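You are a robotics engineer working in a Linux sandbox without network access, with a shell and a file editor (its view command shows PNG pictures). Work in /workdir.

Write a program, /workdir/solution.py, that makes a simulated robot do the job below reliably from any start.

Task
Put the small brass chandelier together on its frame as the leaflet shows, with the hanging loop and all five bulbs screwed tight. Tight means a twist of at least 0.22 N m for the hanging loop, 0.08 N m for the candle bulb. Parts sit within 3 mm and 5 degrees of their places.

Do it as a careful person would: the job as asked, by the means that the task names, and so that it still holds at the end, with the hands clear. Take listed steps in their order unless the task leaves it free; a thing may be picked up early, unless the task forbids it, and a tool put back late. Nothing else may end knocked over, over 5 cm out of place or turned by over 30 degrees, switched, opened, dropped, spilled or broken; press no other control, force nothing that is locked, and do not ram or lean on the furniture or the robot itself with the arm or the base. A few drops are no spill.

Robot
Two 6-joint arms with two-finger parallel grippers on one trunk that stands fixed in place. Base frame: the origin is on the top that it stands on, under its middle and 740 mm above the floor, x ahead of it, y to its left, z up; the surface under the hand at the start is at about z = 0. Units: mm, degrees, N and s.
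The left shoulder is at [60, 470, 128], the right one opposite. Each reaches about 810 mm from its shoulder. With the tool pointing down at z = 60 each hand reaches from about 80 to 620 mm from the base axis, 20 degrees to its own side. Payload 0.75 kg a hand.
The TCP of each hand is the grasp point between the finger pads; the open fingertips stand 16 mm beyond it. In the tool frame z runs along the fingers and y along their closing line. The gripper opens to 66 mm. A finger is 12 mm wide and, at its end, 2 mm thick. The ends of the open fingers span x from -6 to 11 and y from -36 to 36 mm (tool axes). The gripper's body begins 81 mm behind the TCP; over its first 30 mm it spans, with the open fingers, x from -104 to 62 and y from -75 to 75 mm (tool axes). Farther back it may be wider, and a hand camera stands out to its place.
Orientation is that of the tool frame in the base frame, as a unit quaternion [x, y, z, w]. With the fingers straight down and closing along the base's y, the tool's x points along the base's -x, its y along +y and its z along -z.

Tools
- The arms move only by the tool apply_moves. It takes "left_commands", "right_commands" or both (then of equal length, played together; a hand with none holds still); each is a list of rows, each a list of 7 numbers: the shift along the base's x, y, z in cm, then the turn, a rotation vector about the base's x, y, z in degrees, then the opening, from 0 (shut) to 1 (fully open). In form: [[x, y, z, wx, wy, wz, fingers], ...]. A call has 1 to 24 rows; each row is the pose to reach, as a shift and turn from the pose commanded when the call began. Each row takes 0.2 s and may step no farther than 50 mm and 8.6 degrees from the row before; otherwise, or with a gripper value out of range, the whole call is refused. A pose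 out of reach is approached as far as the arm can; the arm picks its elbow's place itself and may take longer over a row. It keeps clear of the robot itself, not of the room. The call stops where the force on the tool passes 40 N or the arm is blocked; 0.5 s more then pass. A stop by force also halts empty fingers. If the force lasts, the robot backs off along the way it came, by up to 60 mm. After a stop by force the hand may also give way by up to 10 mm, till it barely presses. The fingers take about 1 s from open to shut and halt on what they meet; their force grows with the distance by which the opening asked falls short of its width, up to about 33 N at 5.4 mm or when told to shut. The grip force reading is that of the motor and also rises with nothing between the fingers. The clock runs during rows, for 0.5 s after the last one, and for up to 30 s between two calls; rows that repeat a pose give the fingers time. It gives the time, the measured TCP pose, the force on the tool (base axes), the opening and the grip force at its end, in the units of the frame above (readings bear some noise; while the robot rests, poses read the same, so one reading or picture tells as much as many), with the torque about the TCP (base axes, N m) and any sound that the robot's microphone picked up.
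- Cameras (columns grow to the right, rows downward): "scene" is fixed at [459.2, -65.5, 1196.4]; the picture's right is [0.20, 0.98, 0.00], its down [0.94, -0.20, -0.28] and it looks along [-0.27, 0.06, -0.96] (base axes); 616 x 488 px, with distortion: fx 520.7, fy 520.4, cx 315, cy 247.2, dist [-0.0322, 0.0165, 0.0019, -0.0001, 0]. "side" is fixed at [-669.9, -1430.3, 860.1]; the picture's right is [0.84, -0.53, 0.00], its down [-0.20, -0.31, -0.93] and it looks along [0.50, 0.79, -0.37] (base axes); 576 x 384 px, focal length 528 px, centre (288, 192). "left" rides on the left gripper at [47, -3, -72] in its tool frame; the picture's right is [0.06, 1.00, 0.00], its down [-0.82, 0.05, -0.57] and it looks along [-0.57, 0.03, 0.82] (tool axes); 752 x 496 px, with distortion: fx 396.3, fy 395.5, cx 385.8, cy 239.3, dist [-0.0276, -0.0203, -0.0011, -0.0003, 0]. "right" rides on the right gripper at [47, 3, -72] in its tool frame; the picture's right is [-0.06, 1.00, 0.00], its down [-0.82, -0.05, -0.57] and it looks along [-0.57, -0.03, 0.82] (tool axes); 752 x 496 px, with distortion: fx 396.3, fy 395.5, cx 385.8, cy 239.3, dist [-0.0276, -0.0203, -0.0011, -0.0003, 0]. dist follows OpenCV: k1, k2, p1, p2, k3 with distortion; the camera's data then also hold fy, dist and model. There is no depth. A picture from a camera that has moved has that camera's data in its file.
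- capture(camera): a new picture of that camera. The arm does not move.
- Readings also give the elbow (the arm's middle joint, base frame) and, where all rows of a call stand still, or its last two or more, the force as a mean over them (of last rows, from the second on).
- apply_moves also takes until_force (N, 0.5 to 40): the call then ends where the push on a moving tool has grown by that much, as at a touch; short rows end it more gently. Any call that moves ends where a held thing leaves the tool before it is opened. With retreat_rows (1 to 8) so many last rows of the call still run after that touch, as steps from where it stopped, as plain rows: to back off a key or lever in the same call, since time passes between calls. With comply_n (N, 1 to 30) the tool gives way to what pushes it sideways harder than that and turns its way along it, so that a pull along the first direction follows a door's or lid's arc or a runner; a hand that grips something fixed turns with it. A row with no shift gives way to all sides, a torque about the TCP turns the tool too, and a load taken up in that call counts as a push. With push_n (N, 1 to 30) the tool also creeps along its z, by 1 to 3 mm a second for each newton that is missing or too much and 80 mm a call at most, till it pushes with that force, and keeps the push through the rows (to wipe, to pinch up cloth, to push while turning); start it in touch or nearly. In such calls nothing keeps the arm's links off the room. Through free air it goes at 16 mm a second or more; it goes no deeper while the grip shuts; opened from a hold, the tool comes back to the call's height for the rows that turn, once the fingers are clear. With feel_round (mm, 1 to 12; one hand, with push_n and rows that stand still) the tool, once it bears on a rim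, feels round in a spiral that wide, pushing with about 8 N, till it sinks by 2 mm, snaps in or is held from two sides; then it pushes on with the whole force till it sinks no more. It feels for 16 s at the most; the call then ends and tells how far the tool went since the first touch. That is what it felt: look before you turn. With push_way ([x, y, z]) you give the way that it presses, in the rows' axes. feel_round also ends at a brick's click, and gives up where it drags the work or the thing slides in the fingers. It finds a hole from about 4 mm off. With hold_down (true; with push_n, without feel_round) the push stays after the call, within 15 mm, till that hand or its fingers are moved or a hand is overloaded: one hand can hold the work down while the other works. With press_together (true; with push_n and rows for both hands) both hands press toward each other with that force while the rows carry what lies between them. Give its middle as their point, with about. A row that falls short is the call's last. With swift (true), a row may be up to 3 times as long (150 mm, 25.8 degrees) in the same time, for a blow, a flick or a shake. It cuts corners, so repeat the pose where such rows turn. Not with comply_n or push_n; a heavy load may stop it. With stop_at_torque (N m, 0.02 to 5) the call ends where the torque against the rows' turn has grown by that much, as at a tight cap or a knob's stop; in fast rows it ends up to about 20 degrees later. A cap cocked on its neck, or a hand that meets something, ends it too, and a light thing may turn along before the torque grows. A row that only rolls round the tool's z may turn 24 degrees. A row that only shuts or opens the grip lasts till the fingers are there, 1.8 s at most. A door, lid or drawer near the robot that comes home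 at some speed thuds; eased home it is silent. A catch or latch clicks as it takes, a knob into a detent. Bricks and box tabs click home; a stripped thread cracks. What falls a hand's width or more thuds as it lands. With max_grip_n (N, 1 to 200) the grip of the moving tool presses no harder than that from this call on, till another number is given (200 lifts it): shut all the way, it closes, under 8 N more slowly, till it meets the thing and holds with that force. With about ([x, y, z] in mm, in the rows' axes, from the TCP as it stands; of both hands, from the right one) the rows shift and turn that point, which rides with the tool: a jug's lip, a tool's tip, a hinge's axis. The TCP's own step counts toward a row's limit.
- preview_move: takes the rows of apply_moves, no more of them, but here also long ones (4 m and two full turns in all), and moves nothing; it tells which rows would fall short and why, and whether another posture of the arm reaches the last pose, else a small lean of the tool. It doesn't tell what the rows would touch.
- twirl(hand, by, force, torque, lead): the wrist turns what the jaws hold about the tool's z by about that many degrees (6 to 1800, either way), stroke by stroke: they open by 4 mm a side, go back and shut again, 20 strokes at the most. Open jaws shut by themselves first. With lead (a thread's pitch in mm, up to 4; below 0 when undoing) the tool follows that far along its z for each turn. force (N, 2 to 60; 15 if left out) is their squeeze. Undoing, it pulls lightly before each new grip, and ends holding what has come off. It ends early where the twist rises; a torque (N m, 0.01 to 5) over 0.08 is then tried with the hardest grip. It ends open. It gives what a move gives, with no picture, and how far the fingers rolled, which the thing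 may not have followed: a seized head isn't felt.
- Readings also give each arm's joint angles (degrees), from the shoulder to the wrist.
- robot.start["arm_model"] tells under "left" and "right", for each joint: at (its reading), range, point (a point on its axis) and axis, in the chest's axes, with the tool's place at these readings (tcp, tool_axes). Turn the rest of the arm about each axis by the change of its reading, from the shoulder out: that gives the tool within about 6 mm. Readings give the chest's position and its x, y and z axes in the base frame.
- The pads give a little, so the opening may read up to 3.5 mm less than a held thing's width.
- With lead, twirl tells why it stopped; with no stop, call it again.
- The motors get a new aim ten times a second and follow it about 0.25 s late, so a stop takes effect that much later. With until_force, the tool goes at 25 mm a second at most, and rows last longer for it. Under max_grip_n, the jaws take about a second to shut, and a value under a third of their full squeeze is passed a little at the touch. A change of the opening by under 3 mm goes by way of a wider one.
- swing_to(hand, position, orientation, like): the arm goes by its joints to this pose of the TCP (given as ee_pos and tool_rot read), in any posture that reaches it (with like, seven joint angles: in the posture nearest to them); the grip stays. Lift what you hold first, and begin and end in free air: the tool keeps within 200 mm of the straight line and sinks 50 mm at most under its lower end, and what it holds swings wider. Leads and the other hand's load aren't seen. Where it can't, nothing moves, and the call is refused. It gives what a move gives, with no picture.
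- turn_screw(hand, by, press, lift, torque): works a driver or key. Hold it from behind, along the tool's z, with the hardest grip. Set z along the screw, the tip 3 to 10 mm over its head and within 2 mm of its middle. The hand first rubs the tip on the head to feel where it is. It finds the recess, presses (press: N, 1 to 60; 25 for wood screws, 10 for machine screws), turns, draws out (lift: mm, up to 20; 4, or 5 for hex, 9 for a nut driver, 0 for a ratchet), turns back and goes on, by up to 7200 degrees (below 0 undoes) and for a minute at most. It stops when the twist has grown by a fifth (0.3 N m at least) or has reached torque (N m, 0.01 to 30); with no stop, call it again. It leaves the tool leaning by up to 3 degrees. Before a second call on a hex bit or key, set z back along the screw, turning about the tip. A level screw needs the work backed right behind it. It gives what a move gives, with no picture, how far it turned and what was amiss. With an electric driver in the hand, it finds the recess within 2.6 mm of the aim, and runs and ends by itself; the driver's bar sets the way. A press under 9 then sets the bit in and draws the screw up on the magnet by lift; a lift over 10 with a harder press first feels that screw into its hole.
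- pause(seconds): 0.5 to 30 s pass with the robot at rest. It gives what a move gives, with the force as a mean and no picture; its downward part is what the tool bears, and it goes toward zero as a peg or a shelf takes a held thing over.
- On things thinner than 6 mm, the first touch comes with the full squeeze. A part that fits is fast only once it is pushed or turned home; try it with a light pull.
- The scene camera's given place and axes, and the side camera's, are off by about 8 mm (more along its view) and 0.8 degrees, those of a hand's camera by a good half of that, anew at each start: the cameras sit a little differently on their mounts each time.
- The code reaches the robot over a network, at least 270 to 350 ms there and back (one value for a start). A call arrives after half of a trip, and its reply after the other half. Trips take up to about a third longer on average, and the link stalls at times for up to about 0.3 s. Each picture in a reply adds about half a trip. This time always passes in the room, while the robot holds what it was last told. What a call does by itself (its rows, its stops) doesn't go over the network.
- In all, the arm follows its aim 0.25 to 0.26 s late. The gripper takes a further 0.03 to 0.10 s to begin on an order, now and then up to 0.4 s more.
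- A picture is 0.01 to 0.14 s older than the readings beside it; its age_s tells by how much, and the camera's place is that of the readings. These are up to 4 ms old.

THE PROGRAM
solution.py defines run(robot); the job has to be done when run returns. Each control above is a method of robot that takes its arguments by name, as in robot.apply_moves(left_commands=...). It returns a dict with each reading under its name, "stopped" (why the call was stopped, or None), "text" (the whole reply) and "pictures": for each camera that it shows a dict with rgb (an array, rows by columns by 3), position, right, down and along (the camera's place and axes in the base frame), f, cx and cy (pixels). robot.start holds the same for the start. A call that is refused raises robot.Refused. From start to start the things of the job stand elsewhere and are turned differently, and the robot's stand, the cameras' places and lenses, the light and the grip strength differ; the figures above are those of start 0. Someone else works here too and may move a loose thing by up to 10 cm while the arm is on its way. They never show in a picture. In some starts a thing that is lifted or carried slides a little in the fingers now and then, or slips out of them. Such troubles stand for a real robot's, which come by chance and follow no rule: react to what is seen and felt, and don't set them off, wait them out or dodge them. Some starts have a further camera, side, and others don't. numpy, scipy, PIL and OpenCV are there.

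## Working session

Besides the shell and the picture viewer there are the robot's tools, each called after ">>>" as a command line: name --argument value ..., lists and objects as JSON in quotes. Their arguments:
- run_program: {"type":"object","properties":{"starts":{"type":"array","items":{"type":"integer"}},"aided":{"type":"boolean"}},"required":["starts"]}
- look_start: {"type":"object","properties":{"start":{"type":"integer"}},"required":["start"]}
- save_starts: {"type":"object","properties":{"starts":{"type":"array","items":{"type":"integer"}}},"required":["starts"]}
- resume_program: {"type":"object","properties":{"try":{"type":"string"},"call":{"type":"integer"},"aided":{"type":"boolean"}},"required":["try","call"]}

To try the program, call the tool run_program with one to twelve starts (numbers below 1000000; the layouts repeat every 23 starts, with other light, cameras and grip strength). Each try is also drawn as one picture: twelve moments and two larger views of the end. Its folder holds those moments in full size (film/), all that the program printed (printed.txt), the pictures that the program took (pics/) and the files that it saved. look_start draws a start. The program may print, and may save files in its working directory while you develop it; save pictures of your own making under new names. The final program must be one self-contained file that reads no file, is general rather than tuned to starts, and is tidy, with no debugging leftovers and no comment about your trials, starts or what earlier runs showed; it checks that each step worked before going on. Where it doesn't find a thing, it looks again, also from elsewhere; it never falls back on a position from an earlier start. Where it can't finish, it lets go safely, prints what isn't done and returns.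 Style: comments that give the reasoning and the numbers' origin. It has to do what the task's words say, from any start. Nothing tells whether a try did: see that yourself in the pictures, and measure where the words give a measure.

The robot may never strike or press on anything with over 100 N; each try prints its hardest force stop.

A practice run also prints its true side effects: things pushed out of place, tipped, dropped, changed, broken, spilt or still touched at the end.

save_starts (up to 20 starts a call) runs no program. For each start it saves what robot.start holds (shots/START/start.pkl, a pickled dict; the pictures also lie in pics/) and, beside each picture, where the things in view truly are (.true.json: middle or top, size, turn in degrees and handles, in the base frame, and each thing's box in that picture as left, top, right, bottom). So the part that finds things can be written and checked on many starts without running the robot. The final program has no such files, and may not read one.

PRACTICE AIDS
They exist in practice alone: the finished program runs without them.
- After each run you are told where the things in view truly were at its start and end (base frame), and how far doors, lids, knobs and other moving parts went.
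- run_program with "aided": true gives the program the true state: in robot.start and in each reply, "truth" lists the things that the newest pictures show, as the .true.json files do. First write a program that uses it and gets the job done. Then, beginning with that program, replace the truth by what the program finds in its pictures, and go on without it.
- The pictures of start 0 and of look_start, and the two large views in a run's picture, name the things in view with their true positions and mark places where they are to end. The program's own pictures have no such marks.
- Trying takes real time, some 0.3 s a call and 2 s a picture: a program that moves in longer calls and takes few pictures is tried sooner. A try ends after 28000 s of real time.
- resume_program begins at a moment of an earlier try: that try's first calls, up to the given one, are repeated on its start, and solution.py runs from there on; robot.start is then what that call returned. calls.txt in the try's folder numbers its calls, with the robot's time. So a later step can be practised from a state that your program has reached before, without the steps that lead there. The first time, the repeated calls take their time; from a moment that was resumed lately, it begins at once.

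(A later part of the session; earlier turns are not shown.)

```bash
cd /workdir; cat src/90_job.py
```

```text
# ----------------------------------------------------------------- the job

class Job(Mover):
    steps = ()

    def places(self):
        """The leaflet's steps in their order. Of like parts, the one for the farthest socket goes
        first, so that the hand need not reach over those that are in."""
        def on_stem(name, kind, seat, rest):
            return Place(name, kind, self.frame @ pose([0, 0, seat]), STEM_TOP, rest)

        crown = HUB_TOP + SHAPES["column"].skin[:, 2].max()
        loop = crown + SHAPES["crown"].skin[:, 2].max()
        # The loop's thread takes hold 1 mm down the stem. A bulb sinks 6 mm and is then turned 7.5 mm deeper.
        places = [on_stem("column", "column", HUB_TOP, HUB_TOP), on_stem("crown", "crown", crown, crown),
                  on_stem("hanging loop", "loop", loop, STEM_TOP - 1)]
        for kind, seat, rest in (("sleeve", CUP_TOP, CUP_TOP), ("bulb", SOCKET_TOP - 13.5, SOCKET_TOP - 6)):
            side = np.mean([thing.T[1, 3] for thing in self.loose(kind)])
            shoulder = SHOULDER["left" if side > 0 else "right"]
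            sockets = sorted(self.frame @ np.array(SOCKETS), key=lambda T: -np.linalg.norm(T[:3, 3] - shoulder))
            places += [Place(f"{kind} {k + 1}", kind, raised(T, seat), SOCKET_TOP, rest) for k, T in enumerate(sockets)]
        return places

    def inspect(self, place, thing):
        """Looks at the place from several sides, and tells whether the part is on it, at whatever height."""
        self.park_both()
        points = put(place.seat, thing.shape.skin[::40])
        arm = min(self.arms, key=lambda arm: np.linalg.norm(SHOULDER[arm.hand] - points[0]))
        pictures, others = self.look_over(arm, points, 4), [(FRAME, self.frame), *self.blockers(thing)]
        fits = []
        for turn in spin(2, HALF_TURN if thing.kind == "loop" else [0]):
            tries = np.array([place.at(z) @ turn for z in np.arange(place.seat[2, 3], place.mouth + 1, 0.5)])
            score = sum(match(picture, thing.shape, tries[0], tries, 1.5, others)[0] for picture in pictures)
            T = tries[np.argmax(score)]
            fits.append(Fit(pictures, thing.shape, T, T, [1, 1, 2, 3, 3, 8], (5, 4, 3, 3), others))
        fit = max(fits, key=lambda fit: fit.share)
        note(" inspect", between(place.seat, fit.T), len(pictures), fit.seen, fit.share)  #DBG
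        if fit.share > 0.6:
            thing.T = fit.T
        return fit.share > 0.6

    def is_home(self, place, thing):
        """Within the task's 3 mm and 5 degrees, less what the measure may be off."""
        return abs(thing.T[2, 3] - place.seat[2, 3]) < 2 and angle_between(thing.T[:3, 2], UP) < 4

    def hand_over(self, place):
        """A bulb can't stand on the table. If the hand that gets at it does not reach its socket, it
        stands it in the free socket that both hands reach best. Tells whether there was one."""
        free = [other for other in self.steps if other.kind == "bulb" and other is not place and not other.thing]
        if place.kind != "bulb" or not free or any(map(self.loose_on, free)):
            return False
        stand = copy.copy(min(free, key=lambda other: max(np.linalg.norm(other.seat[:3, 3] - shoulder)
                                                          for shoulder in SHOULDER.values())))
        stand.thread, stand.tried = None, []
        way = self.choose_grip(stand)
        if way:
            self.pick(stand, *way)
            self.put_on(way[0], stand)
            stand.thing.place = None
        return bool(way)

    def shift_part(self, place):
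        """A part that no hand can bring straight to its place is set down elsewhere. If no hand can
        grip it, the parts that crowd it are; if there are none, it is pushed into the open."""
        parts = self.parts_for(place)
        crowd = [thing for thing in self.loose("crown", "loop", "sleeve") if thing not in parts
                 and np.linalg.norm(self.middle(thing) - self.middle(parts[0])) < 110]
        way, goal = self.choose_shift(place, parts)
        if way is None:
            way, goal = self.choose_shift(place, crowd)
        if way is None:
            arm, thing, *stroke = self.choose_push(place)
            self.push(arm, thing, *stroke)
            raise Lost(thing)
        arm, thing = way[:2]
        self.pick(place, *way)
        thing.spare_spot = goal
        self.set_down(arm)
        if 0.9 < goal[2, 2] < 0.99:
            thing.T = pose([*goal[:2, 3], 0]) @ spin(2, np.degrees(np.arctan2(goal[1, 0], goal[0, 0])))
        if not self.spot(arm, thing):
            raise Lost(thing)

    def try_step(self, place):
        arm = None
        if self.missing():
            self.survey()
        if place.thing is None:
            way = self.choose_grip(place)
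            if way is None:
                if not self.hand_over(place):
                    self.shift_part(place)
                raise Trouble("a part had to be set down elsewhere first")
            arm = way[0]
            self.pick(place, *way)
            self.put_on(arm, place)
        thing, threaded = place.thing, bool(place.thread)
        if threaded:
            arm = self.screw(place)
        if not (arm and self.spot(arm, thing) and self.is_home(place, thing)):
            if not self.inspect(place, thing):
                raise Lost(thing)
            if thing.T[2, 3] > place.rest + (-1.5 if threaded else 2):
                thing.place = place.thing = None  # to be taken off and put on anew
            if place.thing is None or not self.is_home(place, thing) or (threaded and not arm):
                raise Trouble(f"the {thing.kind} is not home, or not tight")
        note("DONE", place.name, between(place.seat, thing.T))  #DBG
        thing.T = place.seat @ spin(2, between(place.seat, thing.T)[5])
        place.done = True

    def find_again(self, place, thing):
        """A part that has left the fingers over the frame may have dropped onto the nearest place for it."""
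        thing.place = place.thing = None
        last = thing.T[:3, 3]
        near = min((other for other in self.steps if other.kind == thing.kind and not other.done),
                   key=lambda other: np.linalg.norm(other.seat[:3, 3] - last))
        thing.T = near.at(near.mouth)  # the hand keeps clear of it there
        if last[2] > CUP_TOP - 20 and self.inspect(near, thing):
            if near is place and thing.T[2, 3] < place.rest + 2 and angle_between(thing.T[:3, 2], UP) < 4:
                thing.place, place.thing = place, thing
        else:
            self.things.remove(thing)
            self.survey(last)

    def free_hands(self):
        for arm in self.arms:
            if arm.held:
                self.set_down(arm)

    def do_step(self, place):
        lost = None
        for _ in range(14):
            try:
                self.free_hands()
                if lost:
                    thing, lost = lost, None
                    self.find_again(place, thing)
                return self.try_step(place)
            except Stuck:
                raise
            except Trouble as trouble:
                print(f"{place.name}: {trouble}")
                lost = trouble.thing if isinstance(trouble, Lost) else lost
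        raise Trouble(f"the {place.name} could not be fitted")


def run(robot):
    job = Job(robot)
    try:
        job.begin()
        job.survey()
        job.steps = job.places()
        job.make_room()
        for place in job.steps:
            job.do_step(place)
        print("The chandelier is put together.")
    except Trouble as trouble:
        left = [place.name for place in job.steps if not place.done]
        print(f"Stopped: {trouble}. Not done:", ", ".join(left) or "all")
    try:
        job.free_hands()
        job.park_both()
    except Trouble as trouble:
        print(f"The hands could not be taken away: {trouble}")
```

```bash
cd /workdir; sed -n 1,290p src/80_hands.py
```

```text
# ---------------------------------------------------------- handling a part

YAWS = np.arange(-180, 180, 7.5)
# How a part is gripped: at which height over its foot, how far along the fingers, how wide it is
# there, with what force, the hand's best pitch, and the yaws and pitches to choose from. At 45
# degrees the hand's camera looks level and sees the part's foot well; from higher up it sees a
# part's rim as an ellipse, which tells its tilt. The loop is held by the flat sides of its ring. As the
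# fingers meet at their ends first, they reach through to its far side, above its foot; they hide
# the foot if the pitch is under 30 degrees.
Grip = namedtuple("Grip", "height depth width force pitch yaws pitches")
PITCHES = span(65, 5.0)
GRIPS = {"column": Grip(28, 6, 45, 200, 45, YAWS, PITCHES), "crown": Grip(18, 6, 51, 200, 35, YAWS, PITCHES),
         "loop": Grip(42.5, -10, 6.6, 200, 45, (-180, 0), PITCHES[PITCHES >= 30]),
         "sleeve": Grip(40, 6, 24, 20, 30, YAWS, PITCHES), "bulb": Grip(46, 6, 34, 15, 20, YAWS, PITCHES)}
# A loop that lies is taken by its foot, at such pitches that the fingers pass the ring. Across its
# ring it swings easily, so that grip serves only to set it down elsewhere.
BY_RING = Grip(34, 1, 36, 200, 45, (-90, 90), PITCHES[PITCHES >= 0])
BY_FOOT = Grip(8, 8, 23, 200, 70, (-90, 90), np.array([65.0, 70, 75, 80, 90, 100, 110, 120]))
# A crown that lies on its head has its rim 5 mm over the table, so only the fingers' ends can take it.
BY_RIM = GRIPS["crown"]._replace(height=14.5)
# How a part is screwed: the thread's lead, the hand's pitches to choose from, the grip, the twist
# that counts as tight, and the opening on the way back. The twist is twice the one asked for,
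# since the joints' friction shows in its reading; the grip lets the fingers slip soon beyond it.
Thread = namedtuple("Thread", "lead pitches force twist opening")
THREADS = {"loop": Thread(1.5, (45, 50, 55), 26, 0.45, 66), "bulb": Thread(2.54, (0, 10, 20, 30, 45), 25, 0.25, 56)}
# A part is lifted clear of the table; a bulb has to go straight up till it is out of its 14 mm hole.
LIFT, FIRST_LIFT = 50 * UP, 18 * UP
FIRST_TURN, LAST_TURN = 60, 15  # to start a thread, and to try whether it is tight
# With the play of the part and of the pads, a part that is on reads up to 5 mm off its place's axis.
# One that has gone down beside its stem or socket pushes the hand farther aside.
MOST_OFF = 6.5


class Place:
    """Where a part goes: its pose when it is home, and the heights of its foot when it meets the
    stem or socket and when it will sink no farther without being turned."""

    def __init__(self, name, kind, seat, mouth, rest):
        self.name, self.kind, self.seat, self.mouth, self.rest = name, kind, seat, mouth, rest
        self.thread = THREADS.get(kind)
        self.thing, self.done, self.tried = None, False, []

    def at(self, z):
        return raised(self.seat, z - self.seat[2, 3])


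def grip_on(how, yaw, pitch, shallower=0):
    """The tool's pose in the frame of the part that it grips."""
    return pose([0, 0, how.height]) @ hand_pose(yaw, pitch) @ pose([-1, 0, -how.depth - shallower])


def open_for(width):
    return min(FULL_WIDTH, max(width, 24) + 22)


def raised(T, height):
    return pose([0, 0, height]) @ T


def drawn_back(tool, share=1.0):
    """The tool on its way from a grip: back along the fingers, and a little up."""
    return raised(tool, 15 * share) @ pose([0, 0, -55 * share])


def rate(room, tools, width):
    """How good each chain of tool poses (a list of arrays of poses) is: clear of things and of the
    joints' ends. Below 0 it can't be done."""
    q = room.arm.joints_for(np.stack(tools, -3))
    slack = np.minimum(q - JOINT_LOW, JOINT_HIGH - q).min((-1, -2))
    ok = (slack > 1) & (abs(np.diff(q, axis=-2)).max((-1, -2)) < 70)
    gap = np.full(ok.shape, -99.0)
    gap[ok] = room.clearance(q[ok].reshape(-1, 6), width, limit=14).reshape(-1, len(tools)).min(1)
    return np.where(gap > 2, gap + 0.3 * np.minimum(slack, 25), -99)


def lifted(tool, aside):
    """The tool's poses as it lifts a part: a little up, then aside, then up."""
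    return [pose(shift) @ tool for shift in (FIRST_LIFT, FIRST_LIFT + aside, LIFT + aside)]


def rate_pick(room, tools, how, aside=0):
    """As rate, for reaching in to these grips and lifting, or the other way round."""
    way = [drawn_back(tools), drawn_back(tools, 0.5), tools, *lifted(tools, aside)[1:]]
    return rate(room, way, open_for(how.width))


class Fitting:
    """The part that an arm holds, near its place. Heights are those of the part's foot."""

    def __init__(self, arm, place, yaw):
        self.arm, self.place, self.yaw = arm, place, yaw
        self.error = np.eye(4)  # of the arm at this very place, as the shift that the frame seems to have

    def tool(self, z, turn=0):
        return self.error @ self.place.at(z) @ spin(2, self.yaw - turn) @ inv(self.arm.held.in_hand)

    def foot(self):
        """How far the part is off its place's axis, and its height."""
        x, y, z = (inv(self.error @ self.place.at(0)) @ self.arm.tool @ self.arm.held.in_hand)[:3, 3]
        return np.hypot(x, y), z

    def height(self):
        return self.foot()[1]

    def tell(self, tag):  #DBG
        F = inv(self.error @ self.place.at(self.place.mouth)) @ self.arm.tool @ self.arm.held.in_hand; note("  ", tag, F[:3, 3], "tilt", F[:2, 2] * 57.3, "F", self.arm.force, "w", self.arm.width)  #DBG

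    def go(self, z, turn=0, speed=5, touching=True):
        self.arm.follow(self.arm.straight(self.tool(z, turn)), speed, touching)

    def hover(self):
        """Centres the part over the mouth, and tells whether that has worked. Friction makes the
        hand miss its height by up to 7 mm; a part that touches already is not drawn off again."""
        arm, mouth = self.arm, self.place.mouth
        self.go(mouth + 8, speed=10, touching=False)
        for _ in range(6):
            off, z = self.foot()
            upright = np.linalg.norm(between(arm.tool, self.tool(z))[3:]) < 1
            if (off < 0.8 and upright) or (off < 2.5 and z < mouth + 0.5):
                break
            arm.follow([arm.joints_for(self.tool(np.clip(z, mouth + 6, mouth + 9)))])
        self.tell("over")  #DBG
        return self.foot()[0] < 3

    def lower(self):
        """Lowers the part till it rests, and tells whether it has gone on."""
        place = self.place
        self.go(place.mouth - 8)
        self.tell("down")  #DBG
        if self.height() > place.mouth - 3:
            self.arm.feel_round()
            self.tell("felt")  #DBG
        if place.thread:
            return self.foot()[0] < MOST_OFF and self.start_thread()
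        if self.height() < place.mouth - 3:
            self.go(place.rest - 4, speed=10)
            self.tell("home")  #DBG
        # If it binds this far down, it slides home once it is let go.
        return self.foot()[0] < MOST_OFF and self.height() < min(place.rest + 15, place.mouth - 4)

    def start_thread(self):
        """Turned a little under light pressure, a part that has taken the thread resists a pull.
        The pull grows till it reads more than the joints' friction does."""
        arm, rest = self.arm, self.place.rest
        self.go(rest - 5)
        arm.follow(arm.joints_for(self.tool(rest - 5, np.linspace(0, FIRST_TURN, 15))), touching=True)
        low = self.height()
        self.tell("turned")  #DBG
        for pull in (10, 14, 18, 22) if low > rest - 7 else ():
            self.go(low + pull, FIRST_TURN)
            self.tell("pulled")  #DBG
            if self.height() > low + 4:
                break
            if arm.force[2] < -4:
                return True
        return False

    def comes_off(self):
        """Lifts the part for another try. One that stays down has caught its thread after all."""
        for z in (12, 22):
            self.go(self.place.mouth + z, speed=10)
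        self.tell("lifted")  #DBG
        return self.height() > self.place.mouth + 6 or not self.place.thread


class Hands(Search):
    """Picking a part up, putting it on and screwing it down."""

    # -- choosing a grip

    def rate_place(self, arm, place, in_hand, width):
        """Rates, for each of YAWS, putting on a part that is held so (in_hand may be an array of poses)."""
        def tool(z, turn=0):
            return place.at(z) @ spin(2, YAWS - turn) @ inv(in_hand)[..., None, :, :]

        turns = np.linspace(0, FIRST_TURN, 4) if place.thread else [0]
        chain = [tool(place.mouth + 25), tool(place.mouth), *[tool(place.rest, turn) for turn in turns]]
        chain += [drawn_back(chain[-1], 0.5), drawn_back(chain[-1])]
        return rate(self.room(arm), chain, open_for(width))

    def lift_way(self, thing):
        """How far a part has to go aside before it can go up past the frame's dishes; None if it is stuck."""
        others = cKDTree(np.vstack([put(T, shape.skin) for shape, T in [(FRAME, self.frame), *self.blockers(thing)]]))
        skin = put(thing.T, thing.shape.skin[::2])

        def gap(start, end):
            return min(5, others.query(skin + np.linspace(start, end, 8)[1:, None], distance_upper_bound=5)[0].min())

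        best, asides = (-np.inf, None), grid(span(70, 7), span(70, 7), [0])
        if thing.T[2, 2] < 0.9 and gap(FIRST_LIFT / 4, FIRST_LIFT) < 1.5:
            return None
        for aside in sorted(asides, key=np.linalg.norm):
            cost = np.linalg.norm(aside) / 30
            if 5 - cost <= best[0]:
                break
            up = gap(FIRST_LIFT + aside, LIFT + aside)
            if up - cost > best[0] and (thing.T[2, 2] > 0.9 or up > 1.5):
                if not aside.any() or gap(FIRST_LIFT, FIRST_LIFT + aside) > 1.5:
                    best = up - cost, aside
        return best[1]

    def ways(self, things):
        """Those of the parts that can be lifted, each with its pose and the way to grip it."""
        for thing in things:
            kind, thing.aside = thing.kind, self.lift_way(thing)
            if thing.aside is None:
                continue
            lies, on_head = thing.T[2, 2] < 0.9, thing.T[2, 2] < -0.9
            how = BY_FOOT if lies and kind == "loop" else BY_RIM if on_head and kind == "crown" else GRIPS[kind]
            yield thing, thing.T, how
            if lies and kind == "sleeve":  # it goes on either way up
                yield thing, thing.T @ pose(thing.shape.middle) @ spin(0, 180) @ pose(-thing.shape.middle), how

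    def rate_grips(self, arm, place, thing, T, how, pitches):
        """Grips on a part at the pose T and their scores, by depth, pitch and yaw. A shallow grip is
        less firm, but keeps the fingertips off the table beside a part that lies, and off the arm's foot."""
        grips = np.array([grip_on(how, how.yaws, pitches[:, None], shallower) for shallower in (0, 5)])
        score = rate_pick(self.room(arm, thing), T @ grips, how, thing.aside) - np.array([0, 5])[:, None, None]
        for failed in place.tried:  # within some 25 degrees of a grip that came to nothing
            score -= 20 * (np.linalg.norm((T @ grips - failed)[..., :3, :] * [100, 100, 100, 1], axis=(-1, -2)) < 60)
        return grips, score

    def loose_on(self, place):
        """The parts that stand loose on this place."""
        return [thing for thing in self.loose(place.kind)
                if np.linalg.norm((thing.T - place.seat)[:2, 3]) < 10 and thing.T[2, 3] > place.seat[2, 3] - 5]

    def parts_for(self, place):
        return self.loose_on(place) or self.loose(place.kind)

    def choose_grip(self, place):
        """The arm, part, its pose and the grip with which it is best both picked up and put in this place."""
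        best, ways = (-50, None), list(self.ways(self.parts_for(place)))
        for arm in self.arms:
            placings = {}
            for thing, T, how in ways:
                if how.width not in placings:
                    # The hand has to get there even if the part swings a little between the fingers.
                    grips = grip_on(how, 0, how.pitches + [[-3], [3]])
                    placing = self.rate_place(arm, place, inv(grips), how.width).max(2).min(0)
                    placings[how.width] = placing - 0.15 * abs(how.pitches - how.pitch)
                placing = placings[how.width]
                if placing.max() > -50:
                    grips, score = self.rate_grips(arm, place, thing, T, how, how.pitches[placing > -50])
                    score = score + placing[placing > -50, None]
                    if score.max() > best[0]:
                        best = score.max(), (arm, thing, T, how, grips.reshape(-1, 4, 4)[score.argmax()])
        if best[1]: note("GRIP", place.name, best[1][0].hand, best[1][2][:3, 3], "up", best[1][2][2, 2], "pitch", angle_between(best[1][4][:3, 2], -UP) * -np.sign(best[1][4][2, 0]), "depth", put(inv(best[1][4]), np.array([[0, 0, best[1][3].height]]))[0, 2], "score", best[0])  #DBG
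        return best[1]

    def free_spots(self, arm, thing):
        """Three places, well apart, with most room for a part where the arm reaches best."""
        spots = grid(np.arange(60, 440, 30.0), span(420, 30), [thing.shape.size])
        spots = spots[abs(np.linalg.norm((spots - SHOULDER[arm.hand])[:, :2], axis=1) - 310) < 60]
        space = self.room(arm).tree.query(spots)[0]
        for _ in range(3):
            spot = spots[space.argmax()]
            space = np.minimum(space, np.linalg.norm(spots - spot, axis=1))
            yield spot * [1, 1, 0]

    def choose_shift(self, place, things):
        """The same as choose_grip, and a pose to set the part down in where there is room: as upright
        as the hand can turn it, and across the arm's line. Tipped by 20 degrees, the loop and the
        crown right themselves; a crown that lies on its head is first put on its side."""
        best, ways = (-50, None, None), list(self.ways(things))
        for arm in self.arms:
            for thing, T, how in ways + [(thing, T, BY_RING) for thing, T, how in ways if how is GRIPS["loop"]]:
                pitches = np.r_[-how.pitches, how.pitches] if thing.kind == "loop" else span(180, 10.0)
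                grips, score = self.rate_grips(arm, place, thing, T, how, pitches)
                order = np.argsort(-score.ravel())[:(score > -50).sum()]
                order = order[::len(order) // 80 + 1]
                grips, score = grips.reshape(-1, 4, 4)[order], score.ravel()[order]
                tilts = {"bulb": [80], "loop": [0, 20, -20], "crown": [0, 20, 55, 75, 87]}.get(thing.kind, [0])
                rests = tipped(thing.kind, tilts, FULL_TURN)
                if T[2, 2] < 0.9:
                    rests = np.r_[rests, spin(2, FULL_TURN) @ on_table(thing.kind, T)]
                for spot in self.free_spots(arm, thing) if len(grips) else ():
                    goals, across = pose(spot) @ rests, unit(np.cross(SHOULDER[arm.hand] - spot, UP))
                    upright = goals[:, 2, 2]
                    merit = 60 * (1 + upright * abs(upright)) + 15 * abs(goals[:, :3, 2] @ across)
                    if thing.kind == "loop":  # the wrist reaches its ring best if that stands across, too
                        merit += 20 * abs(goals[:, :3, 0] @ across) * upright
                    total = score + rate_pick(self.room(arm, thing), goals[:, None] @ grips, how)
                    total = np.where(total > -50, total + merit[:, None], -99)
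                    i, j = np.unravel_index(total.argmax(), total.shape)
                    if total[i, j] > best[0]:
                        best = total[i, j], (arm, thing, T, how, grips[j]), goals[i]
        if best[1]: note("SHIFT", best[1][0].hand, best[1][2][:3, 3], "up", best[1][2][2, 2], "pitch", angle_between(best[1][4][:3, 2], -UP) * -np.sign(best[1][4][2, 0]), "to", best[2][:3, 3], best[2][:3, 2], best[0])  #DBG
```

```bash
cd /workdir; sed -n 291,560p src/80_hands.py
```

```text
        return best[1:]

    def choose_push(self, place):
        """The arm, the part, and the tool's poses before and after a stroke of the shut fingers along
        the table, which takes the part to where it has most room and is well in reach."""
        best = (-50, None)
        hands = hand_pose(*grid(FULL_TURN, span(60, 20)).T) @ pose([0, 0, -16])  # about the fingertips
        for thing in self.loose(place.kind):
            middle = self.middle(thing)
            skin = put(thing.T, thing.shape.skin[::10])
            for arm in self.arms:
                room, full_room = self.room(arm, thing), self.room(arm)
                for way in spin(2, FULL_TURN)[:, :3, 0]:
                    gaps = room.tree.query(skin + way * np.arange(0, 80, 5)[:, None, None])[0].min(1)
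                    # Fingers that lean over the part would pin it to the table.
                    behind = middle + way * (((skin - middle) @ way).min() - 15)
                    starts = pose([*behind[:2], skin[:, 2].min() + 7]) @ hands[hands[:, :3, 2] @ way > -0.5]
                    starts_score = rate(full_room, [drawn_back(starts), drawn_back(starts, 0.5), starts], 0)
                    for length in (40, 75):
                        if gaps[:length // 5 + 1].min() < min(gaps[0] - 1, 5) or starts_score.max() < 0:
                            continue
                        halves, ends = (pose(way * (length + 10) * share) @ starts for share in (0.5, 1))
                        goal = middle + way * length
                        space = room.tree.query(goal + UP * [[0], [60]])[0].min()
                        reach = abs(np.linalg.norm((goal - SHOULDER[arm.hand])[:2]) - 310)
                        score = np.minimum(starts_score, rate(room, [halves, ends, drawn_back(ends)], 0))
                        score = np.where(score > 0, score + min(space, 100) - 0.1 * reach, -99)
                        if score.max() > best[0]:
                            best = score.max(), (arm, thing, starts[score.argmax()], ends[score.argmax()])
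        if best[1] is None:
            raise Stuck(f"neither hand gets at the {place.kind}")
        note("PUSH", best[1][0].hand, self.middle(best[1][1]), "from", best[1][2][:3, 3], "to", best[1][3][:3, 3], "z", best[1][2][:3, 2], "score", best[0])  #DBG
        return best[1]

    def push(self, arm, thing, start, end):
        self.park(self.other(arm))
        arm.grip(0, 10)
        self.travel(arm, arm.joints_for(drawn_back(start)))
        arm.follow(arm.straight(start), speed=8)
        arm.settle(start, 1.5, tries=3)
        arm.follow(arm.straight(end), speed=4, touching=True, until_force=15)
        note(" pushed", between(end, arm.tool), arm.force)  #DBG
        thing.T = pose(between(start, arm.tool)[:3] * [1, 1, 0]) @ thing.T
        arm.relax()
        self.withdraw(arm)

    # -- picking up

    def spot(self, arm, thing):
        """Measures a part anew from close by, and tells whether it is there."""
        picture, others = arm.picture(), [(FRAME, self.frame), *self.blockers(thing)]
        pivot = pose(self.middle(thing))
        tries = pivot @ poses(grid(span(6, 1.5), span(6, 1.5), span(4.5, 1.5), [0], [0], [0])) @ inv(pivot) @ thing.T
        starts = thing.T, tries[match(picture, thing.shape, thing.T, tries, 2.5, others)[0].argmax()]
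        fit = max([Fit([picture], thing.shape, T, pivot, [4, 4, 2, 1, 1, 5], (8, 6, 4, 3, 3), others, guess=thing.T)
                   for T in starts], key=lambda fit: fit.hits)
        note(" spot", between(thing.T, fit.T), fit.seen, round(fit.share, 2), picture=picture, T=fit.T, thing=thing)  #DBG
        there = fit.share > 0.45 and fit.hits > 25
        if there:
            thing.T = fit.T
        return there

    def measure_held(self, arm, picture):
        """Measures how the part sits in the fingers, and returns how far (mm and degrees together)
        it has slid along the pads, swung between them or rolled on them."""
        thing, tool = arm.held, picture.T @ inv(arm.lens(arm.error))
        guess = tool @ thing.in_hand
        x, _, z = -thing.in_hand[:3, 2]
        pivot = tool @ pose([1, 0, thing.how.depth]) @ spin(1, np.degrees(np.arctan2(x, z)))  # z down the part
        shifts = pivot @ poses(grid(span(8, 1), span(3, 0.75), span(8, 1), [0], [0], [0])) @ inv(pivot)

        def shifted(T):
            return shifts[match(picture, thing.shape, T, shifts @ T, 2.5)[0].argmax()] @ T

        def slide(fit):
            return between(np.eye(4), inv(pivot) @ fit.T @ inv(guess) @ pivot)[:5]

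        def merit(fit):
            """A fit gains nothing by hiding its outline behind the fingers. One picture tells a swing
            only to some degrees, so it has to fit clearly better, and a small slide is the likelier."""
            cost = 0.06 * (fit not in unswung) + 0.006 * min(20, np.linalg.norm(slide(fit)))
            return fit.hits / max(fit.seen, unswung[0].seen, 1) - cost

        unswung = [Fit([picture], thing.shape, T, pivot, [3, 1.5, 3, 0.3, 0.3, 3], (8, 6, 4, 3, 3))
                   for T in (guess, shifted(guess))]
        for most in (12, 60):
            swings = pivot @ spin(1, span(most, 4)) @ inv(pivot) @ guess
            swung = [Fit([picture], thing.shape, T, pivot, [3, 1.5, 3, 2.5, 2.5, 3], (14, 12, 10, 8, 6, 4, 3, 3))
                     for T in (*swings, *map(shifted, swings))]
            fit = max(unswung + swung, key=merit)
            if fit.share > 0.75:
                break
        note(" held", slide(fit), fit.seen, round(fit.share, 2), "est tilt", angle_between(fit.T[:3, 2], UP), picture=picture, T=fit.T, thing=thing)  #DBG
        if fit.share < 0.45:
            raise Trouble(f"the {thing.kind} does not sit in the fingers as it should")
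        thing.T, thing.in_hand = fit.T, inv(tool) @ fit.T
        return np.linalg.norm(slide(fit))

    def reach_for(self, arm, thing, tool, width):
        """Takes the open fingers round a part; tool() gives their pose from what is known of the part.
        A loose one is looked at twice on the way, as someone may move it at any time."""
        self.park(self.other(arm))
        self.travel(arm, arm.joints_for(drawn_back(tool())))
        arm.grip(width)
        if not self.spot(arm, thing) and not thing.place:
            raise Lost(thing)
        arm.follow(arm.straight(tool()), speed=15)
        there = self.spot(arm, thing) or thing.place
        if there:
            arm.settle(tool(), 1.2)
        if not there or np.linalg.norm(between(arm.tool, tool())[:3]) > 6:
            self.withdraw(arm)
            raise Trouble(f"the {arm.hand} hand does not get to the {thing.kind}") if there else Lost(thing)

    def withdraw(self, arm):
        arm.follow(arm.straight(drawn_back(arm.tool)), speed=15)

    def pick(self, place, arm, thing, T, how, grip):
        thing.T, thing.how, thing.grip = T, how, grip
        place.tried.append(T @ grip)
        self.reach_for(arm, thing, lambda: thing.T @ grip, open_for(how.width))
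        arm.shut(how.force)
        note(" shut", arm.width, between(thing.T @ grip, arm.tool))  #DBG
        if not -4 < arm.width - how.width < 3:
            self.let_go(arm, how.width)
            raise Lost(thing)
        thing.in_hand, thing.spare_spot = inv(arm.tool) @ thing.T, thing.T
        arm.held = thing
        way = [arm.tool, *lifted(arm.tool, thing.aside)]
        arm.follow(np.vstack([arm.straight(end, start) for start, end in zip(way, way[1:])]), speed=15)
        self.measure_held(arm, arm.picture())

    def let_go(self, arm, width):
        arm.held = None
        arm.relax()
        arm.grip(open_for(max(width, arm.width)))
        self.withdraw(arm)

    def set_down(self, arm):
        """Sets the held part on its spare spot. It may hang lower in the fingers than is known, so
        the hand goes down slowly and stops at a touch."""
        thing = arm.held
        tools = thing.spare_spot @ np.array([inv(thing.in_hand), thing.grip])
        tool = tools[0 if rate_pick(self.room(arm), tools, thing.how)[0] > 0 else 1]
        self.travel(arm, arm.joints_for(raised(tool, 55)))
        if not arm.follow(arm.straight(raised(tool, 20)), speed=4, until_force=12):
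            arm.settle(raised(tool, 18), tries=3)
            arm.follow(arm.straight(raised(tool, -3)), speed=4, touching=True, until_force=12)
            if thing.kind == "bulb" and thing.spare_spot[2, 2] > 0.9 and between(tool, arm.tool)[2] > 4:
                arm.feel_round()  # its foot has met the rim of its hole
        note(" set down", between(tool, arm.tool), arm.force, arm.width)  #DBG
        thing.T = thing.spare_spot
        self.let_go(arm, thing.how.width)

    # -- putting on

    def carry(self, arm, place):
        """Takes the held part over its place, turned so that the hand has most room."""
        thing = arm.held
        score = self.rate_place(arm, place, thing.in_hand, thing.how.width)
        if score.max() < 0:
            raise Trouble(f"the {arm.hand} hand can't bring the {thing.kind} to its place")
        fitting = Fitting(arm, place, YAWS[(np.roll(score, 1) + 10 * score + np.roll(score, -1)).argmax()])
        self.travel(arm, arm.joints_for(fitting.tool(place.mouth + 22)))
        return fitting

    def put_on(self, arm, place):
        """Takes the held part to its place, lowers it till it rests, starts its thread if it has one, and lets go."""
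        thing, fitting = arm.held, self.carry(arm, place)
        for _ in range(5):
            picture = arm.picture()
            if self.measure_held(arm, picture) > 7:
                fitting = self.carry(arm, place)
                continue
            self.sight_frame(picture)
            fit = Fit([picture], FRAME, self.frame, place.at(place.mouth), [1, 1, 1, 0.3, 0.3, 0.3], (4, 3, 2),
                      self.blockers())
            fitting.error = fit.T @ inv(self.frame)
            note(" local", between(place.seat, fitting.error @ place.seat), fit.seen, round(fit.share, 2), picture=picture, T=fit.T)  #DBG
            if fitting.hover() and fitting.lower() or not fitting.comes_off():
                thing.place, place.thing = place, thing
                thing.T = place.at(place.rest) @ spin(2, between(place.seat, thing.T)[5])
                return self.let_go(arm, thing.how.width)
        raise Trouble(f"the {thing.kind} does not go on")

    # -- screwing

    def choose_stroke(self, place):
        """The longest clockwise turn that an arm can give the part, that arm, and its hand's first yaw and pitch."""
        best = (0, None)
        for arm in sorted(self.arms, key=lambda arm: -abs(arm.q - self.parked(arm)).max()):
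            room = self.room(arm, place.thing)
            for pitch in place.thread.pitches:
                grips = grip_on(GRIPS[place.kind], YAWS, pitch)
                low, high = place.seat @ grips, place.at(place.rest) @ grips
                free = rate(room, [low, np.roll(high, 1, 0)], FULL_WIDTH) > 7
                starts = np.flatnonzero(rate(room, [high, drawn_back(high, 0.5), drawn_back(high)], FULL_WIDTH) > 0)
                for first in starts:
                    angle = 7.5 * np.argmin(np.r_[np.roll(free[::-1], first + 1), False])
                    # Another pitch or the other arm has to be clearly better.
                    if angle > best[0] + (0 if best[1] is arm and best[3] == pitch else 15):
                        best = (angle, arm, YAWS[first], pitch)
        if best[0] < 3 * LAST_TURN:
            raise Trouble(f"neither hand has room to turn the {place.kind}")
        note(" stroke", best[0], best[1].hand, *best[2:])  #DBG
        return best

    def screw(self, place):
        """Turns the part stroke by stroke till it is tight. Returns the arm that did it, or None."""
        thing, kind, thread, width = place.thing, place.kind, place.thread, GRIPS[place.kind].width
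        angle, arm, first, pitch = self.choose_stroke(place)
        last = first - angle + LAST_TURN

        def tool(yaw):
            return place.at(np.clip(thing.T[2, 3], place.seat[2, 3], place.rest)) @ grip_on(GRIPS[kind], yaw, pitch)

        def sweep(start, end, **options):
            yaws = np.linspace(start, end, int(abs(end - start) / 4) + 2)[1:]
            return arm.follow(arm.joints_for(tool(yaws)), **options)

        def yaw_of(T):
            """The yaw of a hand that closes along T's y."""
            x, y, _ = place.seat[:3, :3].T @ T[:3, 1]
            return (np.degrees(np.arctan2(-x, y)) - last + 20) % 360 + last - 20

        def tight(yaw):
            """Turns on in small steps. One high reading may be chance, so it takes two."""
            high = 0
            for turn in range(3, LAST_TURN + 1, 3):
                sweep(yaw, yaw - turn, touching=True)
                note("   try", turn, arm.moment * 100, arm.width, yaw_of(arm.tool) - yaw)  #DBG
                high += arm.moment[2] > thread.twist
                if high == 2:
                    return True

        # The fingers take the loop's ring by its flat sides; shutting, they turn it the last few degrees.
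        yaw = min(first, (yaw_of(thing.T) - last) % 180 + last) if kind == "loop" else first
        self.reach_for(arm, thing, lambda: tool(yaw), thread.opening)
        turns, stops = (place.rest - place.seat[2, 3]) / thread.lead, 0
        for _ in range(int(1.6 * turns * 360 / (first - last)) + 6):
            arm.shut(thread.force)
            note("  shut", arm.width, between(tool(yaw), arm.tool), arm.moment * 100)  #DBG
            if arm.width < width - 5:
                self.let_go(arm, width)
                raise Lost(thing)
            if arm.width > width + 3 and tight(yaw):  # the ring stands askew, and the fingers can't turn it
                break
            stopped = sweep(yaw, last, touching=True, stop_at_torque=0.6 * thread.twist)
            start, yaw = yaw, yaw_of(arm.tool)
            note("  swept", start, yaw, between(tool(yaw), arm.tool), arm.force, arm.moment * 100, arm.width)  #DBG
            # A stop goes by the twist beyond the friction, and is itself over the twist asked for.
            # Weak fingers slip soon after it; then four stops in a row will do.
            stops = stops + 1 if stopped else 0
            if (stopped or arm.moment[2] > 0.6 * thread.twist) and tight(yaw) or stops == 4:
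                break
            thing.T = raised(thing.T, -thread.lead * (start - yaw) / 360)
            arm.relax()
            arm.grip(thread.opening)
            sweep(yaw_of(arm.tool), first)
            yaw = first
            arm.settle(tool(yaw), 2)
        else:
            self.let_go(arm, width)
            return None
        thing.T = place.seat @ spin(2, yaw_of(arm.tool))
        self.let_go(arm, width)
        return arm
```

```bash
cd /workdir; cat src/75_search.py; cat w/mk.py
```

```text
# -------------------------------------------------------- finding the parts

STOCK = {"bulb": 5, "column": 1, "crown": 1, "loop": 1, "sleeve": 5}
TALLEST = SHAPES["leaflet"].skin[:, 2].max()  # of all on the table
# Points over the part of the table that a hand can reach.
TABLE = grid(np.arange(0, 560, 50.0), span(500, 50), [25.0])
TABLE = TABLE[cKDTree(ROBOT_FIXED[:, :2]).query(TABLE[:, :2])[0] > 10]


def on_table(kind, T):
    """The pose T, shifted so that the part rests on the table with its middle over the origin."""
    x, y, _ = put(T, SHAPES[kind].middle[None])[0]
    return pose([-x, -y, -put(T, SHAPES[kind].skin)[:, 2].min()]) @ T


def tipped(kind, tilts, yaws, rolls=(0,)):
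    """Such poses for the part rolled about its axis, tipped and turned by these angles."""
    return np.concatenate([spin(2, yaws) @ on_table(kind, spin(0, tilt) @ spin(2, roll))
                           for tilt, roll in grid(tilts, rolls)])


HALF_TURN, FULL_TURN = np.arange(0, 180, 15.0), np.arange(0, 360, 15.0)
STANDING = {"bulb": pose([0, 0, 8])[None], "column": pose()[None], "crown": pose()[None],
            "loop": spin(2, HALF_TURN), "sleeve": pose()[None]}
# The tilts are those of the long sides of each part's convex outline. A bulb may lie on its holder, too.
LYING = {"bulb": np.concatenate([pose([0, 0, z]) @ tipped("bulb", [80], FULL_TURN) for z in (0, 22)]),
         "column": tipped("column", [85, 101], FULL_TURN),
         "crown": np.r_[tipped("crown", [55], FULL_TURN), tipped("crown", [180], [0])],
         "loop": tipped("loop", [101], FULL_TURN), "sleeve": tipped("sleeve", [90], HALF_TURN)}
# A part that has fallen against something may lean at any angle.
LEANING = {kind: tipped(kind, HALF_TURN[1:], FULL_TURN, HALF_TURN[::2] if kind == "loop" else [0]) for kind in STOCK}


def likely(pictures, shape, rests, points, step, count):
    """The poses near the points at which the edges in the pictures best follow the shape's outline,
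    with their scores, best first. rests: the ways it may stand or lie; step: the search grid's."""
    shifts = grid(span(12 * step, step), span(12 * step, step), [0], [0], [0], [0])
    tile, found = poses(shifts), []
    for x, y in points[0, :2] + np.unique(np.round((points - points[0])[:, :2] / (25 * step)), axis=0) * 25 * step:
        near = [picture for picture in pictures if picture.shows(shifts[::4, :3] + [x, y, shape.middle[2]]).any()]
        for T in pose([x, y, 0]) @ rests if near else ():
            tries = tile @ T
            score, seen = np.sum([match(picture, shape, T, tries, 1 + step / 3) for picture in near], 0)
            score = score / (seen + 1)  # what few pictures show counts less
            for _ in range(3):
                k = score.argmax()
                found.append((score[k], tries[k]))
                score[np.linalg.norm(shifts - shifts[k], axis=1) < 8 * step] = 0
    best = []
    for score, T in sorted(found, key=lambda pair: -pair[0]):
        if len(best) < count and all(np.linalg.norm((T - U)[:2, 3]) > 8 * step for _, U in best):
            best.append((score, T))
    return best


def busy_spots(pictures, points, count):
    """The places near the points at which the pictures show most edges, whatever their shape."""
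    spots, edges, seen = points[:, None] + grid(span(20, 10), span(20, 10), [0]), 0, 1
    for picture in pictures:
        pixels = picture.project(spots)
        edges += sample(cv2.GaussianBlur(np.linalg.norm(picture.grain(0.5), axis=2), (0, 0), 12), pixels)
        seen += sample(cv2.GaussianBlur(picture.free, (0, 0), 12), pixels)
    spots, score, found = spots.reshape(-1, 3), (edges / seen).ravel(), []
    for _ in range(count):
        found.append(spots[score.argmax()])
        note("  busy", found[-1], score.max())  #DBG
        score[np.linalg.norm(spots - found[-1], axis=1) < 40] = 0
    return np.array(found)


class Search(Site):
    def uncluttered(self, picture):
        """The picture without the robot, the frame and what is on it, and the leaflet."""
        out = picture.twin()
        out.blank_balls(put(self.frame, FRAME.skin[::3]), 4.0)
        for middles, radii in picture.robot:
            out.blank_balls(middles, radii)
        for thing in self.things:
            if thing.place or thing.kind == "leaflet":
                out.blank(put(thing.T, thing.shape.skin[::5]), 2)
        return out

    def look_over(self, arm, points, most):
        """Takes pictures till each of the points has been seen from three sides."""
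        q, eyes, seen = self.outlooks(arm, points)
        sight = eyes[:, None] - points
        worth = seen * np.clip(1.6 - np.linalg.norm(sight, axis=2) / 450, 0, 1)
        need, pictures = np.full(len(points), 2.2), []
        while len(q) and len(pictures) < most and (need > 0).mean() > 0.1:
            gain = worth @ need.clip(0) ** 2
            k = (gain / (1 + np.linalg.norm(q - arm.q, axis=1) / 600)).argmax()
            self.travel(arm, q[k])
            pictures.append(self.look(arm))
            shown = self.uncluttered(pictures[-1]).shows(points)
            need -= worth[k] * np.where(shown, 1, 0.3)
            # Looking again along nearly the same line tells little more.
            worth = worth * np.where(seen[k] & ((unit(sight) * unit(sight[k])).sum(2) > np.cos(np.radians(18))), 0.2, 1)
        return pictures

    def look_round(self, points, most):
        """Each hand looks over those of the points that lie on its side."""
        pictures = []
        self.park_both()
        for arm in self.arms:
            own = points[points[:, 1] * SHOULDER[arm.hand][1] >= 0]
            if len(own) > len(points) / 5:
                pictures += self.look_over(arm, own, most)
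                self.park(arm)
        return pictures

    def find_leaflet(self, pictures=()):
        """It stands beyond the frame's middle, turned more or less to the robot."""
        shape, points = SHAPES["leaflet"], TABLE[(TABLE[:, 0] > 400) & (abs(TABLE[:, 1]) < 400)]
        others = [(FRAME, self.frame), *self.blockers()]
        for _ in range(3):
            if pictures:
                views = [self.uncluttered(picture) for picture in pictures]
                score, T = likely(views, shape, spin(2, span(48, 4) - 90), points + [50, 0, 0], 8, 1)[0]
                # A printed line runs 6 mm inside each side, and a fit that starts near it may stay there.
                fit = max([Fit(pictures, shape, T @ pose([x, 0, 0]), T, [20, 20, 1, 0.3, 0.3, 4], (8, 8, 6, 6, 4, 4),
                               others, guess=T) for x in (0, -8, 8)], key=lambda fit: fit.hits)
                # A camera that sees little of the frame may be some millimetres from where it is thought to be.
                checks = [Fit([picture], shape, fit.T, picture.T, [2, 2, 2, 0.4, 0.4, 0.4], (8, 6, 4), others)
                          for picture in pictures]
                note("leaflet", score, fit.T[:2, 3], np.degrees(np.arctan2(fit.T[1, 0], fit.T[0, 0])), fit.seen, fit.share, sum(check.hits for check in checks) / max(1, sum(check.seen for check in checks)))  #DBG
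                if sum(check.hits for check in checks) > max(150, 0.75 * sum(check.seen for check in checks)):
                    self.things.append(Thing("leaflet", fit.T))
                    return self.things[-1]
            self.floor = TALLEST
            pictures = [*pictures, *self.look_round(points + [0, 0, 100], 3)]
            self.floor = 0.0
        raise Trouble("the leaflet is not found")

    def middle(self, thing):
        return put(thing.T, thing.shape.middle[None])[0]

    def loose(self, *kinds):
        return [thing for thing in self.things if thing.kind in kinds and not thing.place]

    def missing(self):
        counts = {kind: count - sum(thing.kind == kind for thing in self.things) for kind, count in STOCK.items()}
        return {kind: count for kind, count in counts.items() if count > 0}

    def refit(self, pictures, thing):
        """Fits a thing that rests on the table; only one that lies may be tilted otherwise than thought."""
        tilt = 0.3 if thing.T[2, 2] > 0.999 else 5
        return Fit(pictures, thing.shape, thing.T, pose(self.middle(thing)), [4, 4, 0.2 + tilt / 3, tilt, tilt, 15],
                   (6, 5, 4, 3, 3, 3, 3), [(FRAME, self.frame), *self.blockers(thing)])

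    def seek(self, pictures, views, rests, points):
        """Adds those of the missing parts that rest near the points in one of these ways."""
        fits = []
        for kind in self.missing():
            shape = SHAPES[kind]
            for score, T in likely(views, shape, rests[kind], points, 3, STOCK[kind] + 3):
                if score > 0.15:
                    alike = rests[kind][np.linalg.norm((rests[kind] - T)[:, :3, :3], axis=(1, 2)) < 0.8]  # 33 degrees
                    for score, T in likely(views, shape, alike, put(T, shape.middle[None]), 1, 1):
                        fits.append((self.refit(pictures, Thing(kind, T)), kind, score))
        for fit, kind, score in sorted(fits, key=lambda found: -found[0].share):
            thing = Thing(kind, fit.T)
            apart = all(np.linalg.norm(self.middle(thing) - self.middle(other)) > 22 for other in self.things
                        if other.kind in STOCK)
            # Of a true part's outline mostly four fifths lie on edges, of a chance likeness under two
            # thirds, and that has a low score as well.
            true = fit.share > (0.66 if score < 0.42 else 0.58) and fit.hits > 35 and score > 0.22
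            if true and apart and kind in self.missing():
                note("found", kind, self.middle(thing), "up", thing.T[2, 2], "score", score, fit.seen, fit.share)  #DBG
                self.things.append(thing)
                self.blank(views, thing)
            elif apart and fit.share > 0.45:  #DBG
                note("  not", kind, self.middle(thing), "up", thing.T[2, 2], "score", score, fit.seen, fit.share)  #DBG

    def blank(self, views, thing):
        for view in views:
            view.blank(put(thing.T, thing.shape.skin[::5]), 0)

    def identify(self, pictures, points):
        """Forgets the loose things that the pictures no longer show, and seeks those that are missing."""
        views = [self.uncluttered(picture) for picture in pictures]
        for thing in self.loose(*STOCK, "holder"):
            fit = self.refit(pictures, thing)
            if fit.seen > 60 and fit.share < 0.45:
                note("gone", thing.kind, thing.T[:3, 3], fit.seen, fit.share)  #DBG
                self.things.remove(thing)
            elif thing.kind in STOCK:
                self.blank(views, thing)
        self.seek(pictures, views, STANDING, points)
        bulbs = [thing.T[:3, 3] for thing in self.loose("bulb") if thing.T[2, 2] > 0.9]
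        if bulbs and not self.loose("holder"):
            for _, T in likely(views, SHAPES["holder"], spin(2, span(90, 3)), np.mean(bulbs, 0)[None], 3, 1):
                fit = self.refit(pictures, Thing("holder", T))
                note("holder", fit.T[:3, 3], fit.seen, fit.share)  #DBG
                if fit.share > 0.5:
                    self.things.append(Thing("holder", fit.T))
        # The more ways to rest there are, the longer the search; so the likeliest spots come first.
        spots = busy_spots(views, points, 4) if self.missing() else ()
        for rests in (LYING, LEANING):
            for spot in spots:
                self.seek(pictures, views, rests, spot[None])
        self.seek(pictures, views, LYING, points)

    def survey(self, near=None):
        """Looks for all missing parts, first near a point if one is given, then everywhere and from new sides."""
        pictures = []
        for reach in (150, 300, np.inf, np.inf) if near is not None else (np.inf,) * 3:
            points = TABLE if near is None else TABLE[np.linalg.norm((TABLE - near)[:, :2], axis=1) < reach]
            self.park_both()
            self.floor = SHAPES["bulb"].skin[:, 2].max() + 10  # the tallest loose part, in its holder
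            pictures = pictures[-14:] + self.look_round(points, 7)
            self.floor = 0.0
            for picture in pictures:
                picture.T = picture.arm.camera(picture, picture.arm.error)
            self.frame_fixed = True
            self.identify(pictures, points)
            if not self.missing():
                return
        raise Stuck("not found: " + ", ".join(self.missing()))

    def begin(self):
        """Finds the frame, learns the arms' errors, and finds the leaflet, the one tall thing in the way."""
        self.floor = TALLEST
        overview, pictures = self.find_frame(), []
        for arm in self.arms:
            pictures += self.learn_arm(arm)
            self.park(arm)
        for picture in pictures:
            picture.T = picture.arm.camera(picture, picture.arm.error)
        overview.T = self.frame @ inv(self.first_frame) @ overview.T
        note("frame", self.frame[:3, 3], [int(picture.sighted) for picture in pictures])  #DBG
        self.find_leaflet([overview, *pictures])
# mk.py [experiment.py|-] [state.pkl]  : debug build ; mk.py final : tidy build
import sys,glob,json,pickle,numpy as np
src=''.join(open(f).read() for f in sorted(glob.glob('/workdir/src/[0-9]*.py')))
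if sys.argv[1:]==['final']:
    out=''.join(l for l in src.splitlines(True) if '#DBG' not in l)
else:
    S=json.loads(json.dumps(pickle.load(open(sys.argv[2],'rb')),default=lambda a:a.tolist())) if len(sys.argv)>2 else None
    out=src+'\n'+open('/workdir/w/xl2.py').read()+f'STATE={S!r}\n'+(open(sys.argv[1]).read() if sys.argv[1:] and sys.argv[1]!='-' else '')
    if S: print('resume at',S['n'])
open('/workdir/solution.py','w').write(out); compile(out,'solution.py','exec')
```

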